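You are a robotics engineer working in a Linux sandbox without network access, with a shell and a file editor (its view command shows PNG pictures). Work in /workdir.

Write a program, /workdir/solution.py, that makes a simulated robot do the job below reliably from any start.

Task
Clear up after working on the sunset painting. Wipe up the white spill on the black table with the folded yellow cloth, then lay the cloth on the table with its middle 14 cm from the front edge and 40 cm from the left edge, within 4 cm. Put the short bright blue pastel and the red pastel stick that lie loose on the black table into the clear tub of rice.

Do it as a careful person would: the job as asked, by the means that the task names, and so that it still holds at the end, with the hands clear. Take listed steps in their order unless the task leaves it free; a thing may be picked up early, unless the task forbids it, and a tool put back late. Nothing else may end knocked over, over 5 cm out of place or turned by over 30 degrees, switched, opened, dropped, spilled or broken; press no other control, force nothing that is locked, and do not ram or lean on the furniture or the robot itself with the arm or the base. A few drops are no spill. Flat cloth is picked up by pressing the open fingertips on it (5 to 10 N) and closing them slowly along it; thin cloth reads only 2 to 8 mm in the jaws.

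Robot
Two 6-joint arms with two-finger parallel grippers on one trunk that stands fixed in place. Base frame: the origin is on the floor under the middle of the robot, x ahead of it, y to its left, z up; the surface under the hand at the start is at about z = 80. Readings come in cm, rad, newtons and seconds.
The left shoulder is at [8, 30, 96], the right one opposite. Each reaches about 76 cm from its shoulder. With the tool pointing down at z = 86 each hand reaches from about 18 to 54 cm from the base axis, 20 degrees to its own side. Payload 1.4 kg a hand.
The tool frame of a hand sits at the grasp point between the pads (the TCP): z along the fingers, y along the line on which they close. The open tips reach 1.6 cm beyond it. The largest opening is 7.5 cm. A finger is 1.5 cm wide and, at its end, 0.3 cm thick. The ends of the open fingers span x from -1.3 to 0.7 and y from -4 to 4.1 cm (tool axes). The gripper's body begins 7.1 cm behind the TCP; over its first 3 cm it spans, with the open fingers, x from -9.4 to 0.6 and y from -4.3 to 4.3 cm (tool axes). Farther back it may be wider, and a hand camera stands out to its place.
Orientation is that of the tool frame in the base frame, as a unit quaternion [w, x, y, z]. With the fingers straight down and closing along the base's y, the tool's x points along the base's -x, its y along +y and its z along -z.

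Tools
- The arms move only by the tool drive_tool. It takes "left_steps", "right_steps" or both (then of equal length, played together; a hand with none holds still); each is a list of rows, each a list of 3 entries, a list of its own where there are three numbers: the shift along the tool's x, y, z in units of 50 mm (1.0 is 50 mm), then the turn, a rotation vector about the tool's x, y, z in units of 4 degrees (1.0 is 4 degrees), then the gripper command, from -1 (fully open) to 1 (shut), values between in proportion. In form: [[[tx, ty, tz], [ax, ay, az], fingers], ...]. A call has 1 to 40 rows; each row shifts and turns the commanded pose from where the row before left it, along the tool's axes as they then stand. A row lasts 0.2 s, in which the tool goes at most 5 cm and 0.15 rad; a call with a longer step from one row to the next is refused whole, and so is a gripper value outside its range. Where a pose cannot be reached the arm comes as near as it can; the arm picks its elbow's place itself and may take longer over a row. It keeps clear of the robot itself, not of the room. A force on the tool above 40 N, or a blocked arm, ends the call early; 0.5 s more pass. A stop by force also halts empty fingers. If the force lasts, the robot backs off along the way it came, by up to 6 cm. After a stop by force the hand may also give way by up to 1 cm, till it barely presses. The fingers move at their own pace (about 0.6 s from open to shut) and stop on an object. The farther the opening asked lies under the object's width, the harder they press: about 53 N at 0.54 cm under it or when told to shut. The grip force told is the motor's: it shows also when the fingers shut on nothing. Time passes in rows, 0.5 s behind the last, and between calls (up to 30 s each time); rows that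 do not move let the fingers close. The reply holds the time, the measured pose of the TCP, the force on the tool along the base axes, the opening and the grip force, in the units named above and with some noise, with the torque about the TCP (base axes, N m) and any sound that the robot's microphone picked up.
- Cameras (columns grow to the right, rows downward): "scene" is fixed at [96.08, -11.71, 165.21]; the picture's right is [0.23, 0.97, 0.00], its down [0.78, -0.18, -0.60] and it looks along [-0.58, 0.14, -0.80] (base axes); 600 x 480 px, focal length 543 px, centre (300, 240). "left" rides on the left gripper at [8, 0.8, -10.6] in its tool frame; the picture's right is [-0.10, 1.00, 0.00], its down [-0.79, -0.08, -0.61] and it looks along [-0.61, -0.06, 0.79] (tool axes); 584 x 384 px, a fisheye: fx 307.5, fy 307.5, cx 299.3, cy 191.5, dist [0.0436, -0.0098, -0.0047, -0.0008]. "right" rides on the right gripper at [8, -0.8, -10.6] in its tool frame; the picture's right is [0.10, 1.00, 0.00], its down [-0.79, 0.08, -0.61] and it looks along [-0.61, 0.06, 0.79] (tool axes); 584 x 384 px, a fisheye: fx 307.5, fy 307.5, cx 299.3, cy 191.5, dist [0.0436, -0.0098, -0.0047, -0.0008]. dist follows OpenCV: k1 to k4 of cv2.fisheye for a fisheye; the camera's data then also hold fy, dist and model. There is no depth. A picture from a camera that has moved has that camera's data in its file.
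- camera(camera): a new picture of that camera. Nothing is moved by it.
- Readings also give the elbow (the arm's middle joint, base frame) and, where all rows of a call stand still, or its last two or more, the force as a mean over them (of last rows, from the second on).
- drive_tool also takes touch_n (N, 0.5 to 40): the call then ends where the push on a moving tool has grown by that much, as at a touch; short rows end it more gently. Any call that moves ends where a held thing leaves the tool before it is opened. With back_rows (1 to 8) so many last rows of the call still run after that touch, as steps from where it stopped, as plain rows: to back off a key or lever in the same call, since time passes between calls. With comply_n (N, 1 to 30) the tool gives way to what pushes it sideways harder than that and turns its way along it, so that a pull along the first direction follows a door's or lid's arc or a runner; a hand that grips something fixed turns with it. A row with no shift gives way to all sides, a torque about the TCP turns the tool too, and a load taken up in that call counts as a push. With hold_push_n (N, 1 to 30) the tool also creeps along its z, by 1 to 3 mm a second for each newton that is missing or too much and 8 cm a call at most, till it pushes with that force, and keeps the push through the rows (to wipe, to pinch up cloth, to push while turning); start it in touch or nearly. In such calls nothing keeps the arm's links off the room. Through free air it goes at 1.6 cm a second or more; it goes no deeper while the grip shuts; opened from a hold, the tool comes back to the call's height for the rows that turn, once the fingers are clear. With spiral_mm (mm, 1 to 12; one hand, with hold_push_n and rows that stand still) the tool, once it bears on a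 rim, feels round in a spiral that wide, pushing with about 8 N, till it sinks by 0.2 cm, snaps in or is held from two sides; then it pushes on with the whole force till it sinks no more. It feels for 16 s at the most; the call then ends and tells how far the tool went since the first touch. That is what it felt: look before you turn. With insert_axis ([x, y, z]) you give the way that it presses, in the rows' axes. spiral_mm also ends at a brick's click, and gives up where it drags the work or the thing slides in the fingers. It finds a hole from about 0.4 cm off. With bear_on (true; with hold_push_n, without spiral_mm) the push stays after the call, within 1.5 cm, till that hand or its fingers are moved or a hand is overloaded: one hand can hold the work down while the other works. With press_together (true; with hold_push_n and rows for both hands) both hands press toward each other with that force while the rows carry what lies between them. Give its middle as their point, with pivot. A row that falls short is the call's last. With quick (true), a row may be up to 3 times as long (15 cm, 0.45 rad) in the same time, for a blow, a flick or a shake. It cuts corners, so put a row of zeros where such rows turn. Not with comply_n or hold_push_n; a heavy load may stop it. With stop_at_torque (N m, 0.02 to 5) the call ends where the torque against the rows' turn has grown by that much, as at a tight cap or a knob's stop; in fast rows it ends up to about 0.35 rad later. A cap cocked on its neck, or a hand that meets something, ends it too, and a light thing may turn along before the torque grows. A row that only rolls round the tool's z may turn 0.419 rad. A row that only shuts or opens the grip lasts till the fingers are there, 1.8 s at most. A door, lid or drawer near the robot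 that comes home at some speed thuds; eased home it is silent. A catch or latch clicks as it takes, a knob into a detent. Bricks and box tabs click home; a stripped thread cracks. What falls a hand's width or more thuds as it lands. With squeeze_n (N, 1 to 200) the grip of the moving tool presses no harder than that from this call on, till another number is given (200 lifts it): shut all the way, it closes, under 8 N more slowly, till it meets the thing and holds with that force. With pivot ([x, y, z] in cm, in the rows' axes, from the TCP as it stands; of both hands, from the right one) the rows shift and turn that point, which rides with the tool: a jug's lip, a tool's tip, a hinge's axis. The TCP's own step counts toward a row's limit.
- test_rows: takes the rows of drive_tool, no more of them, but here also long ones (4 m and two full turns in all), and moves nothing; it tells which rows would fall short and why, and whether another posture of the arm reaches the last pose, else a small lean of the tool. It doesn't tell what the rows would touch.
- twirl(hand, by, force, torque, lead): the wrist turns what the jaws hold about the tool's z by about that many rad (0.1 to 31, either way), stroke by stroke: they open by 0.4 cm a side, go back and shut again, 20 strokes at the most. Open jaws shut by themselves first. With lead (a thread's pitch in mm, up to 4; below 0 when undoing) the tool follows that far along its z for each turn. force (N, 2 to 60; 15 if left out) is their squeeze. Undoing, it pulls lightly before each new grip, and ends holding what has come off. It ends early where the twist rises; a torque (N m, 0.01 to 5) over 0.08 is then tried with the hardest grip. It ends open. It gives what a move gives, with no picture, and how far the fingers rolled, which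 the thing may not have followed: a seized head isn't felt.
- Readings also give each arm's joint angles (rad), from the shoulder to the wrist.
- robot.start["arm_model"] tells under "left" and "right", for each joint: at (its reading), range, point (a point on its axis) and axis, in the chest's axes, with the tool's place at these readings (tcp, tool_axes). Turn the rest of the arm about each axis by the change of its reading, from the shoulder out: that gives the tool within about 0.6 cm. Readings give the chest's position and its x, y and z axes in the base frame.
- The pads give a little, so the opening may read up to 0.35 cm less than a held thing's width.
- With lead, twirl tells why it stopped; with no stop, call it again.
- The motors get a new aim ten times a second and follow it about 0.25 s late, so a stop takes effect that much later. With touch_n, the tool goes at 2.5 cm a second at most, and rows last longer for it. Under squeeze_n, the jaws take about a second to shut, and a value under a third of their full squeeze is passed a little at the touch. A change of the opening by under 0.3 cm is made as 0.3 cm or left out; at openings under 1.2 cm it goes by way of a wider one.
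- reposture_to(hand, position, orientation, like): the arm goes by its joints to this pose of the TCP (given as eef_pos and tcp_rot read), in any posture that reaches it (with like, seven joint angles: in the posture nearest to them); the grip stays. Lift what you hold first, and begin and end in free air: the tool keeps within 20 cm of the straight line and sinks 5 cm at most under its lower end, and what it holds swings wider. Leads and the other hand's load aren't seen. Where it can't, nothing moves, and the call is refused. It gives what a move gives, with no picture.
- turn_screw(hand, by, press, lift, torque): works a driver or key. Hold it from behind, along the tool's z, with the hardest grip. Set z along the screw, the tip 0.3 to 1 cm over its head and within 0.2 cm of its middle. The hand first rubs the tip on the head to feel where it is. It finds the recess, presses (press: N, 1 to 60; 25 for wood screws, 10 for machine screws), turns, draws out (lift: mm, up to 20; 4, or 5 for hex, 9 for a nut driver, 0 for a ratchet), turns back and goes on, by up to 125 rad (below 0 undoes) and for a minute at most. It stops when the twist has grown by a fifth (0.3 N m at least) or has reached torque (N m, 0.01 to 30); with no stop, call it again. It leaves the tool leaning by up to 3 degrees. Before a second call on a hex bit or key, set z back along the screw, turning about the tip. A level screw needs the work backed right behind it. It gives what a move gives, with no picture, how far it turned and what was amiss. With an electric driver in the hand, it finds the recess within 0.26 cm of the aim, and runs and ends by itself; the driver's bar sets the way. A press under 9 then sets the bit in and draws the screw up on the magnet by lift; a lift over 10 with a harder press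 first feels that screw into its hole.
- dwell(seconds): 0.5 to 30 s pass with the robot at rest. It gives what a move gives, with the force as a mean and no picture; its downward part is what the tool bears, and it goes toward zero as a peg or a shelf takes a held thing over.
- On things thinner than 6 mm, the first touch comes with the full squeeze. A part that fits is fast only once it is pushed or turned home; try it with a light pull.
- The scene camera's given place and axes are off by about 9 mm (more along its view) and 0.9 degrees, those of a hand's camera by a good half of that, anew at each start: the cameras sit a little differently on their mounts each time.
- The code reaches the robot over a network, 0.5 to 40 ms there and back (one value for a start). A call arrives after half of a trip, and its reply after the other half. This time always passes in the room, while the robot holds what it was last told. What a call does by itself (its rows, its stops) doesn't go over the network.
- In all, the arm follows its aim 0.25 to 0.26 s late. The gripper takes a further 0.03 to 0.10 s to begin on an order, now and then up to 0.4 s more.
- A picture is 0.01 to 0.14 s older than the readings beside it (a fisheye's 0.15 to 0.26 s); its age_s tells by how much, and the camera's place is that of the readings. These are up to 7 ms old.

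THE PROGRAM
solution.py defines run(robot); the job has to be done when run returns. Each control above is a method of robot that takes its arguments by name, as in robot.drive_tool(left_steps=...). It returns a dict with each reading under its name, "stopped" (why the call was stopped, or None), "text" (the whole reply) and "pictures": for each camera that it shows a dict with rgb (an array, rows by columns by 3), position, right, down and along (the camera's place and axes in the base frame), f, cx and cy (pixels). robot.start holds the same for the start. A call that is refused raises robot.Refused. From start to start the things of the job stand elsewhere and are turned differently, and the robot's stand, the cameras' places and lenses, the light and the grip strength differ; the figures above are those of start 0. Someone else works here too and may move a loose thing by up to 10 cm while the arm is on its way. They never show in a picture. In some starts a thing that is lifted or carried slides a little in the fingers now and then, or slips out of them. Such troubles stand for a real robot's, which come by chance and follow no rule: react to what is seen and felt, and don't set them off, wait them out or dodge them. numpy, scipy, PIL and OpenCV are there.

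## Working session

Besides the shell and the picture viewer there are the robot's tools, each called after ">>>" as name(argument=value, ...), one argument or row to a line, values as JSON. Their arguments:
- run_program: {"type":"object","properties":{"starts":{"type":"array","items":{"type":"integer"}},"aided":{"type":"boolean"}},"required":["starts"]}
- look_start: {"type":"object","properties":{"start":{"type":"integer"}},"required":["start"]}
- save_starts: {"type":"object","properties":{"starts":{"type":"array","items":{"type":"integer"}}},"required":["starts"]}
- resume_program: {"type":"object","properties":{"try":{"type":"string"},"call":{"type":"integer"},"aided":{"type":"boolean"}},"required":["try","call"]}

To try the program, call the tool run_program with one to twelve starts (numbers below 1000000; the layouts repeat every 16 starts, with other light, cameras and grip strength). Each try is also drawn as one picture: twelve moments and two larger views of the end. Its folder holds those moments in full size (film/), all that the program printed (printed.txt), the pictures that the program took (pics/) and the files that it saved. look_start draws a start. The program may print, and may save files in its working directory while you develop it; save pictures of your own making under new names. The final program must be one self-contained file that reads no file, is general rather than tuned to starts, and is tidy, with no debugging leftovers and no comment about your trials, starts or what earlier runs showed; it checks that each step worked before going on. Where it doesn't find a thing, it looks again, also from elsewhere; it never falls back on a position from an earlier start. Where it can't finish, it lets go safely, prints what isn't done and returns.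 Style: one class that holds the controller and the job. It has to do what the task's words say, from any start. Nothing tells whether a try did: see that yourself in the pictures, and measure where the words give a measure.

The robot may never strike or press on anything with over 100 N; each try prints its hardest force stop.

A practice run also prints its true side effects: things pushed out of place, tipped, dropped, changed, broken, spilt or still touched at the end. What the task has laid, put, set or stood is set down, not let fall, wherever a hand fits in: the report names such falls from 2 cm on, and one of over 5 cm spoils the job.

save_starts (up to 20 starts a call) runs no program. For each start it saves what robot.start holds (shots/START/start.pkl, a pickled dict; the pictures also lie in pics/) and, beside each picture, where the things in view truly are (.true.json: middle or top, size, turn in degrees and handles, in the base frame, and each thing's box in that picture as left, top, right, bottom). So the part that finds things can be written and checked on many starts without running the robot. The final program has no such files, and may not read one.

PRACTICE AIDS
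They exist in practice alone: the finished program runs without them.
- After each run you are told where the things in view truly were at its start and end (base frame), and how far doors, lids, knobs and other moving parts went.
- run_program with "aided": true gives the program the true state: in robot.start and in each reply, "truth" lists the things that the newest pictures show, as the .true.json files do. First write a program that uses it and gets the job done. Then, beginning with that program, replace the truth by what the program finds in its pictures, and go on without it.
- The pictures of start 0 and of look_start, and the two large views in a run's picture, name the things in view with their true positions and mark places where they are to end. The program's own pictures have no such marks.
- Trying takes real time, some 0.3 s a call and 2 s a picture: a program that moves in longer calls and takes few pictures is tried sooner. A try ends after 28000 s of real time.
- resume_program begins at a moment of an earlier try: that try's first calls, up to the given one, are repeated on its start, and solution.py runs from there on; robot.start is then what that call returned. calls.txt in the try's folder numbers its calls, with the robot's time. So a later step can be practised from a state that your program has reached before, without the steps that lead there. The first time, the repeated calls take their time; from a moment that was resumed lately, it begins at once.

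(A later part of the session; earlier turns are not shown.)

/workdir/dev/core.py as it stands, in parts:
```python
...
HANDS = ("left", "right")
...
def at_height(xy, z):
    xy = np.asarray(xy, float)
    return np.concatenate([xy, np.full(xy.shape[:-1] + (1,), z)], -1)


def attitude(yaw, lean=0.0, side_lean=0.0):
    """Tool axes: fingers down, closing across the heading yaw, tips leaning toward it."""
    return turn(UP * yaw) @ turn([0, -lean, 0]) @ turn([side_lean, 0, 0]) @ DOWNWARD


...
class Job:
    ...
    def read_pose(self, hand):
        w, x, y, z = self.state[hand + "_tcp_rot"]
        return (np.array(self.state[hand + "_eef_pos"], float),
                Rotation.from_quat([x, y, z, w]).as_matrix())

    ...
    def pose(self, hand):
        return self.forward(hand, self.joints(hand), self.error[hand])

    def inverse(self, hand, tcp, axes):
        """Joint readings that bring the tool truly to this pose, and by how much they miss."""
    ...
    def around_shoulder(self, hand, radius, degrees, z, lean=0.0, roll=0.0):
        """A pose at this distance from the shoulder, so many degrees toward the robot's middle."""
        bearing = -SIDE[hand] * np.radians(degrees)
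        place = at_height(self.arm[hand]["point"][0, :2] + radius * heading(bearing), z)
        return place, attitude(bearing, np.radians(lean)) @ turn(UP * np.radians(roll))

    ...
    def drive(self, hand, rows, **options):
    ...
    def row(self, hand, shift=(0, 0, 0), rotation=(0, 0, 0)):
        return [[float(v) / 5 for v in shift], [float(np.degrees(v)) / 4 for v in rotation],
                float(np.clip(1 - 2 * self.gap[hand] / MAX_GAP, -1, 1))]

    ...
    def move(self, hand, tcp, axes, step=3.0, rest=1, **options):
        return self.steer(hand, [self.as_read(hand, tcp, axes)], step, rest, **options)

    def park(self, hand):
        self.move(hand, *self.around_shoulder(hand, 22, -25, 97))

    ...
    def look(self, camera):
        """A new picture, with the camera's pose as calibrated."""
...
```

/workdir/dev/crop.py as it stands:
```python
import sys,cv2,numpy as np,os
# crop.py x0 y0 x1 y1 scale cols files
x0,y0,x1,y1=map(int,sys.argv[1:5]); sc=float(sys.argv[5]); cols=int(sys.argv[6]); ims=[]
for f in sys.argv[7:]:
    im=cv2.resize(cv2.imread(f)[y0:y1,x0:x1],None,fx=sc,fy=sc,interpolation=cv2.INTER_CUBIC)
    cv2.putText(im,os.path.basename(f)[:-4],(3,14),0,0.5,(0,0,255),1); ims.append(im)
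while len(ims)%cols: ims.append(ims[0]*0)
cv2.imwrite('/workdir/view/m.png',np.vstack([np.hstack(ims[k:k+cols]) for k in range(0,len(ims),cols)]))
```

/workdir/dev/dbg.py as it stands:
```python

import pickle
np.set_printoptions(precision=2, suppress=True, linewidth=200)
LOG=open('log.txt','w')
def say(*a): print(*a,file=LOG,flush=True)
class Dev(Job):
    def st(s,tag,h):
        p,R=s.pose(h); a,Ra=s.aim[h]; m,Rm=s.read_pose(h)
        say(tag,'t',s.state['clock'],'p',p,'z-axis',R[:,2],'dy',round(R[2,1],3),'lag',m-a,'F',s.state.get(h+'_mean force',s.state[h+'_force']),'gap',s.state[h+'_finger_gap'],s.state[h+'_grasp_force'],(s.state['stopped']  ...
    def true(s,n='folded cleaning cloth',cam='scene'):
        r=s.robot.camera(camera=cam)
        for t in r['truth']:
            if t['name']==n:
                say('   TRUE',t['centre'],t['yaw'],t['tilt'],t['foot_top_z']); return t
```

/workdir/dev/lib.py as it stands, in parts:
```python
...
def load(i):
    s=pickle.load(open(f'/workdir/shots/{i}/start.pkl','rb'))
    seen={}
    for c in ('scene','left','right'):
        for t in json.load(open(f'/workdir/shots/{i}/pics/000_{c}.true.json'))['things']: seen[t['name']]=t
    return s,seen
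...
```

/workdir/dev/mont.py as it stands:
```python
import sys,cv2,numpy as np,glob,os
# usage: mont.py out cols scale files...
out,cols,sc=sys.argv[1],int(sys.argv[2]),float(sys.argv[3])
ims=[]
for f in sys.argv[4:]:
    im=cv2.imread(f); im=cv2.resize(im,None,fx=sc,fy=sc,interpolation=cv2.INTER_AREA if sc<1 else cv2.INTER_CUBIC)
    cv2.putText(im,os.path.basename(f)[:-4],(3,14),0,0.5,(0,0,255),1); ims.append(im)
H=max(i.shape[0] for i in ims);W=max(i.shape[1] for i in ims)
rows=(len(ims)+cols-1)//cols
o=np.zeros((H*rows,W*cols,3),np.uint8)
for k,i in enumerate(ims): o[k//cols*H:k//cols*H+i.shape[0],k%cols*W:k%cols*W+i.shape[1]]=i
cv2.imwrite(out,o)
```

>>> run_program(
  starts=[0],
  aided=true,
)

```text
start 0: the program ran to its end; ended at 161 s after 100 calls; force stops 0; side effects: none; picture: runs/009_start0/film.png
truly, at the start (base frame, cm): folded cleaning cloth middle [48.8, 29.3, 81.0], turned -176.0 degrees; work table top [81.5, 4.6, 80.0], turned -90.0 degrees; cobalt pastel middle [40.7, -12.4, 80.6], turned -100.0 degrees; rice tub middle [47.4, -30.0, 82.6], turned -21.0 degrees; scarlet pastel middle [53.5, -11.7, 80.6], turned 172.0 degrees; lavender pastel middle [41.6, -30.3, 80.8], turned -12.0 degrees; terracotta pastel middle [40.5, -32.6, 80.9], turned -12.0 degrees; pale green pastel middle [42.0, -31.4, 80.9], turned -9.0 degrees; yellow pastel middle [43.4, -30.2, 80.9], turned -60.0 degrees; pink pastel middle [43.6, -28.1, 80.9], turned -27.0 degrees; brown pastel middle [44.3, -34.0, 81.1], turned -39.0 degrees; red pastel middle [45.1, -32.7, 80.9], turned -37.0 degrees; orange pastel middle [46.3, -30.9, 80.9], turned -179.0 degrees; vermilion pastel middle [47.2, -33.0, 80.9], turned -41.0 degrees; mauve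 pastel middle [46.0, -25.3, 80.9], turned -68.0 degrees; slate grey pastel middle [49.8, -29.4, 81.1], turned -14.0 degrees
truly, at the end (base frame, cm): folded cleaning cloth middle [49.2, 23.5, 81.0], turned 177.0 degrees; work table top [81.5, 4.6, 80.0], turned -90.0 degrees; cobalt pastel middle [40.7, -12.4, 80.6], turned -100.0 degrees; rice tub middle [47.4, -30.0, 82.6], turned -21.0 degrees; scarlet pastel middle [53.5, -11.7, 80.6], turned 172.0 degrees; lavender pastel middle [41.6, -30.3, 80.8], turned -12.0 degrees; terracotta pastel middle [40.5, -32.6, 80.9], turned -12.0 degrees; pale green pastel middle [42.0, -31.4, 80.9], turned -9.0 degrees; yellow pastel middle [43.4, -30.2, 80.9], turned -60.0 degrees; pink pastel middle [43.6, -28.1, 80.9], turned -27.0 degrees; brown pastel middle [44.3, -34.0, 81.1], turned -39.0 degrees; red pastel middle [45.1, -32.7, 80.9], turned -37.0 degrees; orange pastel middle [46.3, -30.9, 80.9], turned -179.0 degrees; vermilion pastel middle [47.2, -33.0, 80.9], turned -41.0 degrees; mauve pastel middle [46.0, -25.3, 80.9], turned -68.0 degrees; slate grey pastel middle [49.8, -29.4, 81.1], turned -14.0 degrees
```

```bash
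cd /workdir; d=$(ls -d runs/*_start0 | tail -1); echo $d; cut -c1-220 $d/log.txt
```

```text
runs/009_start0
   TRUE [48.8, 29.3, 81.0] -176.0 0 [79.9, 82.1]
(0, 0, 0, 0, 1.6, 0.6) F 5.92 ['-0.7/-1.4', '-1.7/-4.2', '0.1/1.0', '2.6/4.4'] (array([48.8, 29.6]), -176.0, 0)
(0, 0, 0, 0, 1.6, 2.5) F 6.15 ['-0.6/-1.6', '-2.0/-3.9', '0.0/0.8', '2.2/4.2'] (array([48.9, 29.4]), -176.0, 0)
(0, 0, 0, 0, 3.5, 1) F 13.3 ['0.0/-0.5', '-2.2/-2.8', '-0.2/0.4', '0.2/1.0'] (array([49.3, 27.4]), -174.0, 0)
(7.5, 0, 0, 0, 1.6, 1) F 6.82 ['-0.7/-1.9', '-1.4/-4.0', '0.3/1.2', '3.0/4.7'] (array([48.9, 29. ]), -178.0, 3)
(7.5, 90, 0, 0, 1.6, 1) F 8.09 ['-0.2/-0.8', '-2.8/-4.9', '0.4/1.4', '2.3/4.7'] (array([48.7, 28.7]), 180.0, 0)
(7.5, 90, 0, 0, 3.5, 1) F 16.15 ['0.0/-0.5', '-1.8/-2.5', '-0.2/0.3', '0.0/0.9'] (array([49. , 26.8]), -178.0, 0)
(7.5, 90, 15, 0, 1.6, 1) F 8.14 ['-0.6/-1.2', '-2.5/-4.4', '0.0/0.8', '2.3/3.9'] (array([48.5, 26.5]), -177.0, 0)
(7.5, 90, -15, 0, 1.6, 1) F 7.45 ['-0.8/-1.6', '-2.7/-4.2', '0.5/1.6', '2.3/4.7'] (array([48., 26.]), 180.0, 0)
(7.5, 90, 30, 0, 1.6, 1) F 8.13 ['-0.5/-1.2', '-2.3/-4.2', '0.0/0.7', '2.4/4.0'] (array([47.9, 25.7]), -178.0, 0)
(7.5, 90, -30, 0, 1.6, 1) F 6.95 ['-1.6/-2.2', '-3.1/-4.1', '1.0/2.2', '2.5/5.0'] (array([47.2, 24.7]), 177.0, 0)
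(7.5, 0, 0, 15, 1.6, 1) F 6.92 ['-0.7/-1.5', '-2.2/-3.7', '-0.1/0.7', '2.2/4.1'] (array([47., 24.]), 177.0, 0)
(0, 0, 0, 20, 1.6, 1) F 5.26 ['-0.7/-1.4', '-2.4/-4.1', '0.3/1.1', '2.2/4.3'] (array([47.1, 23.6]), 177.0, 0)
(7.5, 0, 20, 0, 1.6, 1) F 10.79 ['-0.7/-1.4', '-2.3/-3.9', '-0.1/0.6', '4.3/5.1'] (array([48.4, 25. ]), 174.0, 3)
(7.5, 0, 20, 0, 3.5, 1) F 20.94 ['-0.1/-0.7', '-1.7/-2.4', '-0.3/0.4', '0.0/1.1'] (array([49.3, 23. ]), 177.0, 3)
```

```bash
cd /workdir; cat >> dev/dbg.py <<'EOF'
    def cl(s):
        t=[t for t in s.state['truth'] if t['name']=='folded cleaning cloth'][0]; return np.array(t['centre'][:2]),t['yaw'],t['tilt']
    def tipgo(s,h,xy,z,R,**k):
        g=s.gap[h]; tips=np.array([[x,y,1.6] for x in(-0.6,0.3) for y in(-g/2,g/2)])@R.T
        p=at_height(np.array(xy)-tips.mean(0)[:2],z-tips[:,2].min())
        e=s.inverse(h,p,R)[1]
        if e>0.3: say('unreach',xy,e)
        s.move(h,p,R,**k)
EOF
cat dev/core.py dev/dbg.py > solution.py; cat >> solution.py <<'EOF'
def run(robot):
    j=Dev(robot); h='left'
    scene,views,j.error,j.scene_error=pickle.load(open('/workdir/runs/006_start0/cal.pkl','rb'))
    j.move('right',j.pose('right')[0]+[-3,0,6],j.pose('right')[1]); j.park('right')
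    j.true(); j.drive(h,[j.row(h)])
    # push outward from the front edge
    R=attitude(0,np.radians(5))
    j.tipgo(h,(38.5,29.3),86,R); j.tipgo(h,(38.5,29.3),80.6,R,step=1); j.st('down',h)
    j.tipgo(h,(46,29.3),80.6,R,step=1); say(j.cl()); j.tipgo(h,(45,29.3),87,R)
    R=attitude(np.radians(-90),np.radians(10),np.radians(0))
    c=j.cl()[0]
    j.tipgo(h,(c[0],41),87,R); j.tipgo(h,(c[0],41),80.6,R,step=1); j.st('down',h)
    for y in (30,22,17,13,8,3):
        j.tipgo(h,(c[0],y),80.6,R,step=0.6); j.st('push',h); j.true()
    j.tipgo(h,(c[0]-4,10),90,R); j.park(h); j.true()
EOF
```

```text
(no output)
```

>>> run_program(
  starts=[0],
  aided=true,
)

```text
start 0: the program ran to its end; ended at 40 s after 25 calls; force stops 0; side effects: none; picture: runs/010_start0/film.png
truly, at the start (base frame, cm): folded cleaning cloth middle [48.8, 29.3, 81.0], turned -176.0 degrees; work table top [81.5, 4.6, 80.0], turned -90.0 degrees; cobalt pastel middle [40.7, -12.4, 80.6], turned -100.0 degrees; rice tub middle [47.4, -30.0, 82.6], turned -21.0 degrees; scarlet pastel middle [53.5, -11.7, 80.6], turned 172.0 degrees; lavender pastel middle [41.6, -30.3, 80.8], turned -12.0 degrees; terracotta pastel middle [40.5, -32.6, 80.9], turned -12.0 degrees; pale green pastel middle [42.0, -31.4, 80.9], turned -9.0 degrees; yellow pastel middle [43.4, -30.2, 80.9], turned -60.0 degrees; pink pastel middle [43.6, -28.1, 80.9], turned -27.0 degrees; brown pastel middle [44.3, -34.0, 81.1], turned -39.0 degrees; red pastel middle [45.1, -32.7, 80.9], turned -37.0 degrees; orange pastel middle [46.3, -30.9, 80.9], turned -179.0 degrees; vermilion pastel middle [47.2, -33.0, 80.9], turned -41.0 degrees; mauve pastel middle [46.0, -25.3, 80.9], turned -68.0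 degrees; slate grey pastel middle [49.8, -29.4, 81.1], turned -14.0 degrees
truly, at the end (base frame, cm): folded cleaning cloth middle [56.1, 6.2, 81.0], turned -154.0 degrees; work table top [81.5, 4.6, 80.0], turned -90.0 degrees; cobalt pastel middle [40.7, -12.4, 80.6], turned -100.0 degrees; rice tub middle [47.4, -30.0, 82.6], turned -21.0 degrees; scarlet pastel middle [53.5, -11.7, 80.6], turned 172.0 degrees; terracotta pastel middle [40.5, -32.6, 80.9], turned -12.0 degrees; pale green pastel middle [42.0, -31.4, 80.9], turned -9.0 degrees; lavender pastel middle [41.6, -30.3, 80.8], turned -12.0 degrees; brown pastel middle [44.3, -34.0, 81.1], turned -39.0 degrees; yellow pastel middle [43.4, -30.2, 80.9], turned -60.0 degrees; red pastel middle [45.1, -32.7, 80.9], turned -37.0 degrees; pink pastel middle [43.6, -28.1, 80.9], turned -27.0 degrees; orange pastel middle [46.3, -30.9, 80.9], turned -179.0 degrees; vermilion pastel middle [47.2, -33.0, 80.9], turned -41.0 degrees; mauve pastel middle [46.0, -25.3, 80.9], turned -68.0 degrees; violet pastel middle [50.1, -32.2, 80.8], turned -67.0 degrees
```

```bash
cd /workdir; d=$(ls -d runs/*_start0 | tail -1); echo $d; cut -c1-220 $d/log.txt; python dev/crop.py 200 200 520 420 1.4 3 $(ls $d/pics/*scene.png | tail -n +3)
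```

```text
runs/010_start0
   TRUE [48.8, 29.3, 81.0] -176.0 0 [79.9, 82.1]
down t 6.9 p [38.52 29.3  82.72] z-axis [ 0.1  -0.01 -0.99] dy -0.007 lag [0.23 0.03 0.46] F [0.23, 0.05, -0.29] gap 7.51 0.0 
(array([54.9, 28.7]), 180.0, 0)
down t 16.2 p [55.18 41.47 83.13] z-axis [ 0.02 -0.17 -0.99] dy 0.016 lag [0.25 0.04 0.92] F [0.23, 0.05, -0.29] gap 7.51 0.1 
push t 20.9 p [54.85 31.19 82.19] z-axis [-0.   -0.15 -0.99] dy -0.004 lag [-0.06  0.79 -0.12] F [0.23, 0.05, -0.29] gap 7.51 0.0 
   TRUE [55.1, 21.9, 81.0] 180.0 0 [79.9, 82.1]
push t 24.5 p [55.01 23.02 83.07] z-axis [ 0.02 -0.16 -0.99] dy 0.017 lag [0.13 0.66 0.85] F [0.23, 0.05, -0.29] gap 7.51 0.0 
   TRUE [55.3, 14.5, 81.0] -179.0 0 [79.9, 82.1]
push t 27.1 p [55.06 18.34 83.38] z-axis [ 0.01 -0.15 -0.99] dy 0.015 lag [0.17 0.95 1.19] F [0.23, 0.05, -0.29] gap 7.51 0.1 
   TRUE [55.9, 11.5, 81.0] -173.0 0 [79.9, 82.1]
push t 29.2 p [55.05 14.24 83.46] z-axis [ 0.02 -0.15 -0.99] dy 0.018 lag [0.17 0.92 1.3 ] F [0.23, 0.05, -0.29] gap 7.51 0.0 
   TRUE [56.2, 9.8, 81.0] -169.0 0 [79.9, 82.1]
push t 31.8 p [56.28  9.62 84.83] z-axis [ 0.07 -0.16 -0.98] dy 0.072 lag [1.31 1.26 2.71] F [0.23, 0.05, -0.29] gap 7.47 0.1 
   TRUE [56.2, 8.3, 81.0] -165.0 0 [79.9, 82.1]
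unreach (np.float64(54.9), 3) 1.5102680786852445
push t 34.1 p [54.46  5.88 83.45] z-axis [ 0.07 -0.15 -0.99] dy 0.066 lag [0.3  2.04 1.32] F [0.23, 0.05, -0.29] gap 7.47 0.1 
   TRUE [56.2, 6.3, 81.0] -154.0 0 [79.9, 82.2]
   TRUE [56.1, 6.2, 81.0] -154.0 0 [79.9, 82.1]
```

View /workdir/view/m.png

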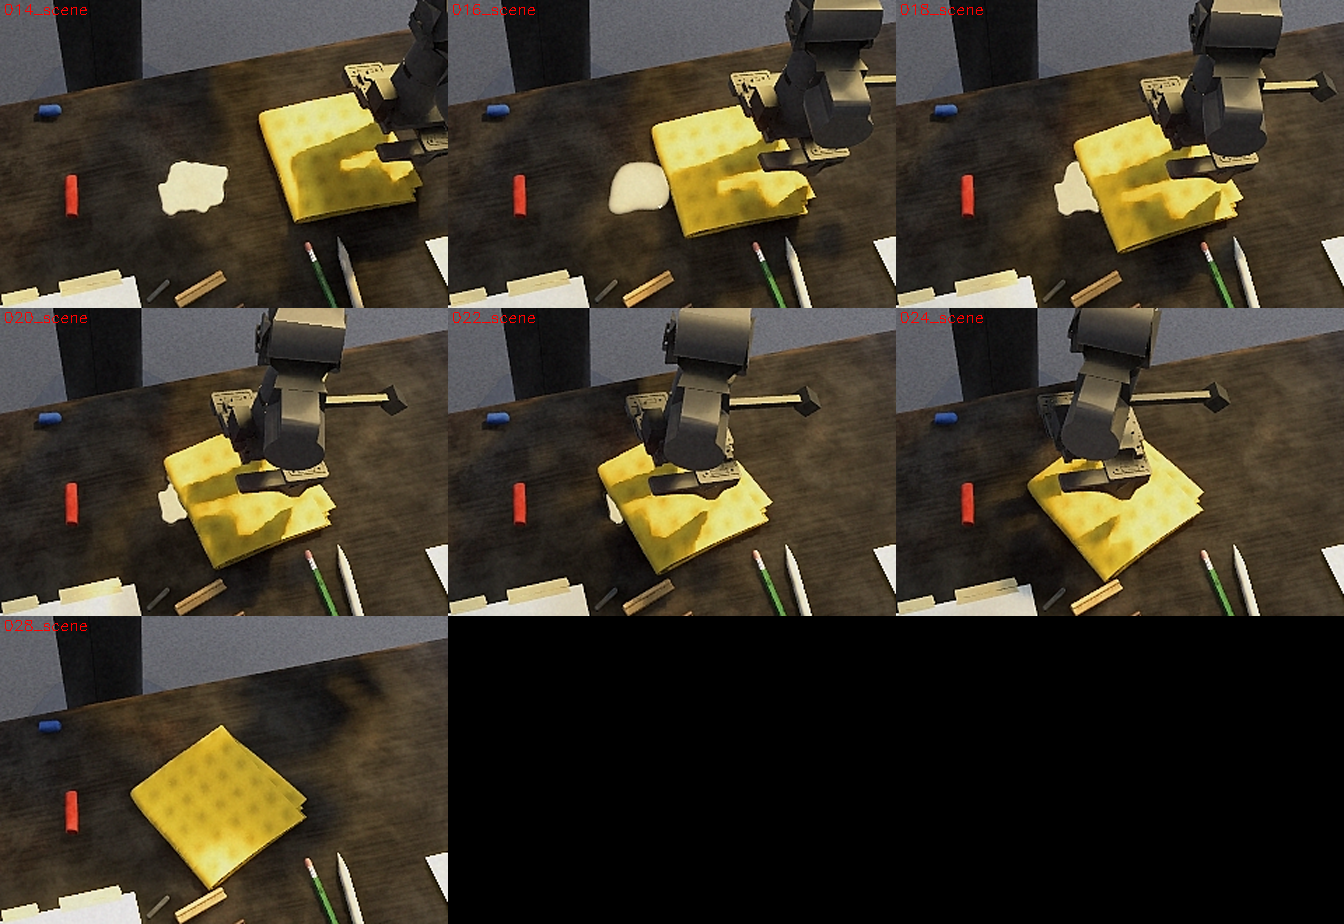

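```bash
cd /workdir; cat >> dev/dbg.py <<'EOF'
def resumed(robot,st=0):
    s0=pickle.load(open(f'/workdir/shots/{st}/start.pkl','rb'))
    class P:
        start=s0
        def __getattr__(s,k): return getattr(robot,k)
    j=Dev(P()); j.state.update(robot.start); j.state.update(robot.dwell(seconds=0.5))
    j.aim={h:j.read_pose(h) for h in HANDS}; j.gap={h:j.state[h+'_finger_gap'] for h in HANDS}
    return j
EOF
cat dev/core.py dev/dbg.py > solution.py; cat >> solution.py <<'EOF'
def run(robot):
    j=resumed(robot); h='right'
    scene,views,j.error,j.scene_error=pickle.load(open('/workdir/runs/006_start0/cal.pkl','rb'))
    j.true(); j.drive(h,[j.row(h)])
    j.gap[h]=0
    R=attitude(np.radians(35),np.radians(28))
    j.move(h,*j.around_shoulder(h,40,25,92,10))
    j.tipgo(h,(54,-7.5),87,R); j.tipgo(h,(54,-7.5),79.7,R,step=1); j.st('down',h)
    j.tipgo(h,(54,7),79.7,R,step=0.8); j.st('push',h); say(j.cl()); j.tipgo(h,(50,4),88,R)
    j.move(h,*j.around_shoulder(h,46,30,90,10)); j.look(h); j.park(h); j.true()
EOF
```

```text
(no output)
```

>>> resume_program(
  try="runs/010_start0",
  call=25,
  aided=true,
)

```text
start 0: the program ran to its end; ended at 60 s after 12 calls; force stops 0; side effects: none; picture: runs/011_start0/film.png
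truly, at the start (base frame, cm): folded cleaning cloth middle [48.8, 29.3, 81.0], turned -176.0 degrees; work table top [81.5, 4.6, 80.0], turned -90.0 degrees; cobalt pastel middle [40.7, -12.4, 80.6], turned -100.0 degrees; rice tub middle [47.4, -30.0, 82.6], turned -21.0 degrees; scarlet pastel middle [53.5, -11.7, 80.6], turned 172.0 degrees; lavender pastel middle [41.6, -30.3, 80.8], turned -12.0 degrees; terracotta pastel middle [40.5, -32.6, 80.9], turned -12.0 degrees; pale green pastel middle [42.0, -31.4, 80.9], turned -9.0 degrees; yellow pastel middle [43.4, -30.2, 80.9], turned -60.0 degrees; pink pastel middle [43.6, -28.1, 80.9], turned -27.0 degrees; brown pastel middle [44.3, -34.0, 81.1], turned -39.0 degrees; red pastel middle [45.1, -32.7, 80.9], turned -37.0 degrees; orange pastel middle [46.3, -30.9, 80.9], turned -179.0 degrees; vermilion pastel middle [47.2, -33.0, 80.9], turned -41.0 degrees; mauve pastel middle [46.0, -25.3, 80.9], turned -68.0 degrees; slate grey pastel middle [49.8, -29.4, 81.1], turned -14.0 degrees
truly, at the end (base frame, cm): folded cleaning cloth middle [57.5, 16.3, 81.0], turned -174.0 degrees; work table top [81.5, 4.6, 80.0], turned -90.0 degrees; cobalt pastel middle [40.7, -12.4, 80.6], turned -100.0 degrees; rice tub middle [47.4, -30.0, 82.6], turned -21.0 degrees; scarlet pastel middle [53.5, -11.7, 80.6], turned 172.0 degrees; terracotta pastel middle [40.5, -32.6, 80.9], turned -12.0 degrees; pale green pastel middle [42.0, -31.4, 80.9], turned -9.0 degrees; lavender pastel middle [41.6, -30.3, 80.8], turned -12.0 degrees; brown pastel middle [44.3, -34.0, 81.1], turned -39.0 degrees; yellow pastel middle [43.4, -30.2, 80.9], turned -60.0 degrees; red pastel middle [45.1, -32.7, 80.9], turned -37.0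 degrees; pink pastel middle [43.6, -28.1, 80.9], turned -27.0 degrees; orange pastel middle [46.3, -30.9, 80.9], turned -179.0 degrees; vermilion pastel middle [47.2, -33.0, 80.9], turned -41.0 degrees; mauve pastel middle [46.0, -25.3, 80.9], turned -68.0 degrees; violet pastel middle [50.1, -32.2, 80.8], turned -67.0 degrees
```

```bash
cd /workdir; d=$(ls -d runs/*_start0* | tail -1); echo $d; cut -c1-220 $d/log.txt; python dev/mont.py view/m.png 2 1 $(ls $d/pics/*.png | tail -n 2)
```

```text
runs/011_start0
   TRUE [56.1, 6.2, 81.0] -154.0 0 [79.9, 82.1]
down t 48.8 p [53.07 -7.57 82.14] z-axis [ 0.39  0.27 -0.88] dy -0.002 lag [-0.18  0.43  0.85] F [1.71, -0.65, 0.07] gap 0.0 38.0 
push t 53.4 p [53.14  6.59 81.99] z-axis [ 0.39  0.27 -0.88] dy -0.003 lag [-0.17  0.14  0.7 ] F [1.71, -0.65, 0.07] gap 0.0 38.2 
(array([57.5, 16.3]), -174.0, 0)
   TRUE [57.5, 16.3, 81.0] -174.0 0 [79.9, 82.1]
```

View /workdir/view/m.png

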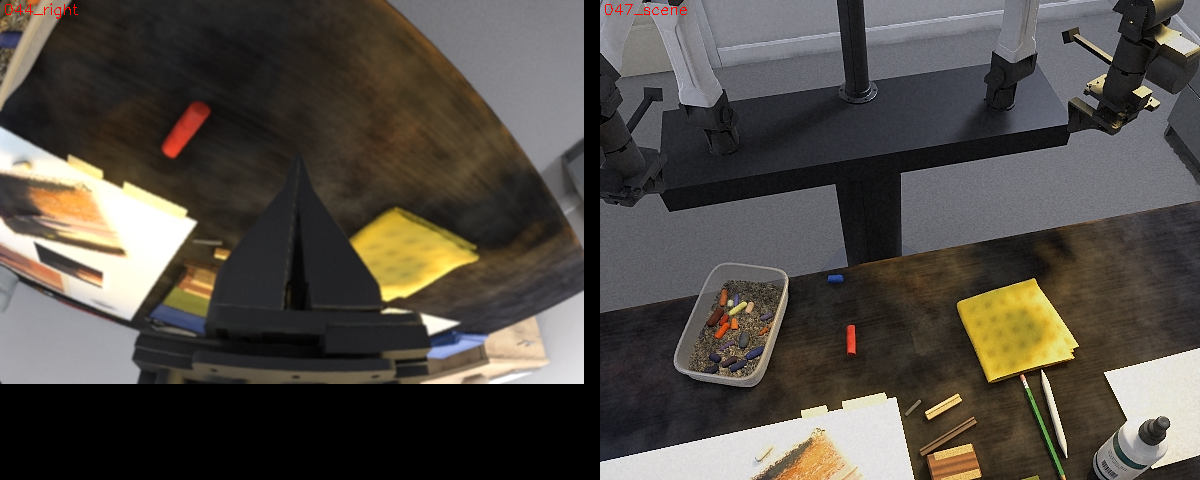

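```bash
cd /workdir; ls; ls dev runs; cat dev/core.py
```

```text
dev
pics
runs
shots
solution.py
start0
view
dev:
base.py
c1.py
c2.py
c3.py
c4.py
core.py
crop.py
dbg.py
k1.py
lib.py
mont.py
o1.py
reg.py
reg0.pkl
reg4.pkl
reg9.pkl

runs:
002_start1
003_start0
004_start0
005_start0
005_start4
005_start9
006_start0
007_start0
008_start0
009_start0
010_start0
011_start0
import cv2
import numpy as np
from scipy.optimize import least_squares
from scipy.spatial.transform import Rotation

HANDS = ("left", "right")
SIDE = {"left": 1.0, "right": -1.0}
JOINTS = [0, 1, 3, 4, 5, 6]         # the third joint of the readings is a dummy
TABLE_Z = 80.0
UP = np.array([0.0, 0.0, 1.0])
DOWNWARD = np.diag([-1.0, 1.0, -1.0])
MAX_GAP = 7.5
TIP = 1.6                           # the fingertips' reach beyond the TCP

# Top-down map of the strip of table within reach: rows run along x, columns along y.
CELL = 0.15
MAP_X = np.arange(24.0, 76.0, CELL)
MAP_Y = np.arange(-72.0, 90.0, CELL)
MAP = np.stack(np.meshgrid(MAP_X, MAP_Y, indexing="ij"), -1)


class Unfinished(Exception):
    """A step could not be done."""


def turn(vector):
    return Rotation.from_rotvec(vector).as_matrix()


def turn_vector(matrix):
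    return Rotation.from_matrix(matrix).as_rotvec()


def heading(angle):
    return np.array([np.cos(angle), np.sin(angle)])


def at_height(xy, z):
    xy = np.asarray(xy, float)
    return np.concatenate([xy, np.full(xy.shape[:-1] + (1,), z)], -1)


def attitude(yaw, lean=0.0, side_lean=0.0):
    """Tool axes: fingers down, closing across the heading yaw, tips leaning toward it."""
    return turn(UP * yaw) @ turn([0, -lean, 0]) @ turn([side_lean, 0, 0]) @ DOWNWARD


def blur(image, sigma):
    return cv2.GaussianBlur(image, (0, 0), sigma)


def project(view, points):
    """Pixels of points in the base frame; far outside the picture if they can't be seen."""
    x, y, z = np.moveaxis((points - view["position"]) @ view["axes"], -1, 0)
    radius = np.maximum(np.hypot(x, y), 1e-9)
    angle = np.arctan2(radius, z)
    if view.get("model") == "fisheye":
        scale = angle * np.polyval([*view["dist"][::-1], 1], angle ** 2) / radius
    else:
        scale = 1 / np.maximum(z, 1e-6)
    pixels = np.stack([view["f"] * x * scale + view["cx"],
                       view.get("fy", view["f"]) * y * scale + view["cy"]], -1)
    return np.where(angle[..., None] < 1.3, pixels, -1e4)


def rays(view, pixels):
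    """Directions of pixels in the camera's own axes."""
    x = (pixels[..., 0] - view["cx"]) / view["f"]
    y = (pixels[..., 1] - view["cy"]) / view.get("fy", view["f"])
    if view.get("model") != "fisheye":
        return np.stack([x, y, np.ones_like(x)], -1)
    angle = radius = np.maximum(np.hypot(x, y), 1e-9)
    for _ in range(8):
        angle = radius / np.polyval([*view["dist"][::-1], 1], angle ** 2)
    return np.stack([x * np.sin(angle) / radius, y * np.sin(angle) / radius, np.cos(angle)], -1)


def meet_level(position, axes, directions, z=TABLE_Z):
    """Where a camera's rays meet the level z, as x and y."""
    directions = directions @ axes.T
    return position[:2] + directions[..., :2] * ((z - position[2]) / directions[..., 2:])


def top_down(view, z=TABLE_Z, grid=MAP):
    """The picture laid onto the level z, and where it covers that level."""
    pixels = project(view, at_height(grid, z)).astype(np.float32)
    height, width = view["rgb"].shape[:2]
    covered = ((pixels >= 1) & (pixels <= [width - 2, height - 2])).all(-1)
    image = cv2.remap(view["rgb"], pixels[..., 0], pixels[..., 1], cv2.INTER_LINEAR)
    return image.astype(np.float32), covered


def wood_grain(view, reach):
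    """The bare table's texture on the map at an even contrast, and where there is any."""
    image, covered = top_down(view)
    grey = image.mean(-1)
    near = np.linalg.norm(at_height(MAP, TABLE_Z) - view["position"], axis=-1) < reach
    bare = (covered & near & (grey < 110)).astype(np.uint8)
    bare = cv2.erode(bare, np.ones((5, 5), np.uint8)).astype(np.float32)
    level = np.log(grey + 8) * bare
    fine, coarse = (blur(level, s) / (blur(bare, s) + 1e-4) for s in (0.9, 4))
    grain = (fine - coarse) * bare
    grain /= np.sqrt(blur(grain ** 2, 5) / (blur(bare, 5) + 1e-3) + 1e-4)
    return np.clip(grain, -2, 2), bare


def match_grain(grain, bare, reference, search, half=18):
    """Pairs of map places at which patches of one grain image recur in the reference."""
    pad = int(search / CELL)
    padded = np.pad(reference, pad)
    pairs = []
    for i in range(half, grain.shape[0] - half, half):
        for j in range(half, grain.shape[1] - half, half):
            if bare[i - half:i + half, j - half:j + half].mean() < 0.7:
                continue
            patch = grain[i - half:i + half, j - half:j + half]
            window = padded[i - half:i + half + 2 * pad, j - half:j + half + 2 * pad]
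            score = cv2.matchTemplate(window, patch, cv2.TM_CCORR) / ((patch ** 2).sum() + 1e-6)
            _, best, _, (v, u) = cv2.minMaxLoc(score)
            if best < 0.3 or not (0 < u < 2 * pad and 0 < v < 2 * pad):
                continue
            before = np.array([score[u - 1, v], score[u, v - 1]])
            after = np.array([score[u + 1, v], score[u, v + 1]])
            peak = [u, v] + 0.5 * (before - after) / (before + after - 2 * best - 1e-9)
            pairs.append([MAP[i, j], MAP[i, j] + (peak - pad) * CELL])
    return np.array(pairs).reshape(-1, 2, 2)


class Job:
    def __init__(self, robot):
        self.robot = robot
        self.state = dict(robot.start)
        self.chest = np.array(robot.start["chest position"], float)
        self.arm = {h: self.read_arm(robot.start["arm_model"][h]) for h in HANDS}
        self.aim = {h: self.read_pose(h) for h in HANDS}
        self.gap = {h: MAX_GAP for h in HANDS}
        # Errors of each arm: joint offsets, base shift, the camera's turn and shift on its mount.
        self.error = {h: np.zeros(15) for h in HANDS}
        self.scene_error = np.zeros(6)
        self.mount = {}
        for hand in HANDS:
            view = self.read_view(robot.start["pictures"][hand])
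            tcp, axes = self.forward(hand, self.joints(hand))
            self.mount[hand] = axes.T @ (view["position"] - tcp), axes.T @ view["axes"]

    # ---- Kinematics ----

    def read_arm(self, model):
        axis = np.array(model["axis"], float)[JOINTS]
        return {"at": np.array(model["at"])[JOINTS],
                "range": np.array(model["range"])[JOINTS],
                "point": np.array(model["point"])[JOINTS] + self.chest,
                "axis": axis / np.linalg.norm(axis, axis=1, keepdims=True),
                "tcp": np.array(model["tcp"]) + self.chest,
                "axes": Rotation.from_matrix(np.array(model["tool_axes"]).T).as_matrix()}

    def joints(self, hand):
        return np.array(self.state[hand + "_joint angles"], float)[JOINTS]

    def read_pose(self, hand):
        w, x, y, z = self.state[hand + "_tcp_rot"]
        return (np.array(self.state[hand + "_eef_pos"], float),
                Rotation.from_quat([x, y, z, w]).as_matrix())

    def forward(self, hand, joints, error=np.zeros(15)):
        """The tool's pose at these joint readings: as read, or with the arm's errors, as it is."""
        arm = self.arm[hand]
        turns = turn(arm["axis"] * (joints + error[:6] - arm["at"])[:, None])
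        tcp, axes = arm["tcp"], arm["axes"]
        for point, rotation in zip(arm["point"][::-1], turns[::-1]):
            tcp, axes = point + rotation @ (tcp - point), rotation @ axes
        return tcp + error[6:9], axes

    def pose(self, hand):
        return self.forward(hand, self.joints(hand), self.error[hand])

    def inverse(self, hand, tcp, axes):
        """Joint readings that bring the tool truly to this pose, and by how much they miss."""
        def miss(joints):
            place, rotation = self.forward(hand, joints, self.error[hand])
            return np.r_[place - tcp, 20 * turn_vector(rotation @ axes.T)]

        arm = self.arm[hand]
        low, high = arm["range"][:, 0] + 0.03, arm["range"][:, 1] - 0.03
        low[2] = 0.45                                   # the elbow stays bent
        bearing = self.bearing(hand, tcp)
        yaw = np.arctan2(-axes[0, 1], axes[1, 1])
        roll = (yaw - bearing + np.pi) % (2 * np.pi) - np.pi
        guess = [bearing * arm["axis"][0, 2], 0.8, 1.2, 1.0, 1.57, roll * arm["axis"][5, 2]]
        fit = least_squares(miss, np.clip(guess, low + 0.01, high - 0.01), bounds=(low, high),
                            xtol=1e-4, ftol=1e-4, max_nfev=30)
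        return fit.x, np.linalg.norm(fit.fun)

    def bearing(self, hand, place):
        offset = np.asarray(place)[:2] - self.arm[hand]["point"][0, :2]
        return np.arctan2(offset[1], offset[0])

    def around_shoulder(self, hand, radius, degrees, z, lean=0.0, roll=0.0):
        """A pose at this distance from the shoulder, so many degrees toward the robot's middle."""
        bearing = -SIDE[hand] * np.radians(degrees)
        place = at_height(self.arm[hand]["point"][0, :2] + radius * heading(bearing), z)
        return place, attitude(bearing, np.radians(lean)) @ turn(UP * np.radians(roll))

    # ---- Motion ----

    def drive(self, hand, rows, **options):
        for first in range(0, len(rows), 40):
            reply = self.robot.drive_tool(**{hand + "_steps": rows[first:first + 40]}, **options)
            self.state.update(reply)
            if reply["stopped"]:
                self.aim[hand] = self.read_pose(hand)
                return False
        return True

    def row(self, hand, shift=(0, 0, 0), rotation=(0, 0, 0)):
        return [[float(v) / 5 for v in shift], [float(np.degrees(v)) / 4 for v in rotation],
                float(np.clip(1 - 2 * self.gap[hand] / MAX_GAP, -1, 1))]

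    def steer(self, hand, aims, step, rest=0, **options):
        """Leads the commanded pose through these poses of the readings' frame."""
        rows = []
        tcp, axes = self.aim[hand]
        for next_tcp, next_axes in aims:
            shift, rotation = next_tcp - tcp, turn_vector(axes.T @ next_axes)
            count = int(max(np.linalg.norm(shift) / step, np.linalg.norm(rotation) / 0.12)) + 1
            for _ in range(count):
                rows.append(self.row(hand, axes.T @ shift / count, rotation / count))
                axes = axes @ turn(rotation / count)
            tcp = next_tcp
        self.aim[hand] = tcp, axes
        return self.drive(hand, rows + [self.row(hand)] * rest, **options)

    def as_read(self, hand, tcp, axes):
        return self.forward(hand, self.inverse(hand, tcp, axes)[0])

    def move(self, hand, tcp, axes, step=3.0, rest=1, **options):
        return self.steer(hand, [self.as_read(hand, tcp, axes)], step, rest, **options)

    def park(self, hand):
        self.move(hand, *self.around_shoulder(hand, 22, -25, 97))

    # ---- Cameras ----

    @staticmethod
    def read_view(picture):
        axes = np.column_stack([picture["right"], picture["down"], picture["along"]])
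        return {**picture, "rgb": np.ascontiguousarray(picture["rgb"]),
                "position": np.array(picture["position"], float),
                "axes": Rotation.from_matrix(axes).as_matrix()}

    def camera_pose(self, hand, joints, error):
        tcp, axes = self.forward(hand, joints, error)
        place, rotation = self.mount[hand]
        return tcp + axes @ (place + error[12:15]), axes @ turn(error[9:12]) @ rotation

    def look(self, camera):
        """A new picture, with the camera's pose as calibrated."""
        reply = self.robot.camera(camera=camera)
        view = self.read_view(reply["pictures"][camera])
        if camera == "scene":
            view["position"] = view["position"] + self.scene_error[3:]
            view["axes"] = turn(self.scene_error[:3]) @ view["axes"]
        else:
            view.update(hand=camera, joints=self.joints(camera))
            view["position"], view["axes"] = self.camera_pose(camera, view["joints"],
                                                              self.error[camera])
        return view

    def register(self, view, scene, reference):
        """Rays of a hand camera and of the scene camera that meet on the same spots of wood."""
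        position, axes = view["position"], view["axes"]
        for search in (8.0, 1.5, 0.8):
            trial = {**view, "position": position, "axes": axes}
            pairs = match_grain(*wood_grain(trial, 42), reference, search)
            if len(pairs) >= 10 and search > 2:
                _, agree = cv2.estimateAffine2D(pairs[:, 0].copy(), pairs[:, 1].copy(),
                                                ransacReprojThreshold=0.6, maxIters=4000)
                pairs = pairs[agree.ravel() > 0]
            if len(pairs) < 8:
                return None
            seen = (at_height(pairs[:, 0], TABLE_Z) - position) @ axes

            def misfit(change):
                spots = meet_level(position + change[3:], turn(change[:3]) @ axes, seen)
                return np.r_[(spots - pairs[:, 1]).ravel() / 0.08, change[:3] / 0.07, change[3:] / 3]

            fit = least_squares(misfit, np.zeros(6), loss="cauchy")
            position, axes = position + fit.x[3:], turn(fit.x[:3]) @ axes
        good = np.linalg.norm(fit.fun[:-6].reshape(-1, 2), axis=1) < 2.5
        if good.sum() < 15:
            return None
        spots = at_height(pairs[good, 1], TABLE_Z)
        return seen[good], (spots - scene["position"]) @ scene["axes"]

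    def calibrate(self, scene, views):
        """Fits the errors of both arms and all cameras so that their pictures of the wood agree."""
        reference, _ = wood_grain(scene, np.inf)
        links = [(view, self.register(view, scene, reference)) for view in views]
        links = [(view, *link) for view, link in links if link is not None]
        arm_spread = np.repeat([0.05, 0.05, 1.0, 0.007, 0.3], 3)
        spread = np.r_[np.repeat([0.016, 0.9], 3), arm_spread, arm_spread]

        def split(scaled):
            values = scaled * spread
            return values[:6], {"left": values[6:21], "right": values[21:]}

        def misfit(scaled):
            scene_error, error = split(scaled)
            position, axes = scene["position"] + scene_error[3:], turn(scene_error[:3]) @ scene["axes"]
            terms = [scaled]
            for view, seen, in_scene in links:
                hand, joints = view["hand"], view["joints"]
                spots = meet_level(*self.camera_pose(hand, joints, error[hand]), seen)
                terms.append((spots - meet_level(position, axes, in_scene)).ravel() / 0.4)
                terms.append(self.forward(hand, joints, error[hand])[0] - self.forward(hand, joints)[0])
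            return np.concatenate(terms)

        fit = least_squares(misfit, np.zeros(len(spread)), loss="soft_l1", max_nfev=25)
        self.scene_error, self.error = split(fit.x)
        for view in views:
            view["position"], view["axes"] = self.camera_pose(view["hand"], view["joints"],
                                                              self.error[view["hand"]])
        return links, fit

    def survey(self):
        for hand in HANDS:
            tcp, axes = self.pose(hand)
            self.move(hand, tcp + [-3, 0, 6], axes)
            self.park(hand)
        scene = self.look("scene")
        views = []
        for hand in HANDS:
            for stand in ((32, -25, 96), (34, 10, 96), (44, 25, 90, 0, 45), (52, 25, 90, 20),
                          (44, 25, 90, 0, -45), (36, 35, 95)):
                self.move(hand, *self.around_shoulder(hand, *stand))
                views.append(self.look(hand))
            self.park(hand)
        links, fit = self.calibrate(scene, views)
        return scene, views, links, fit
```

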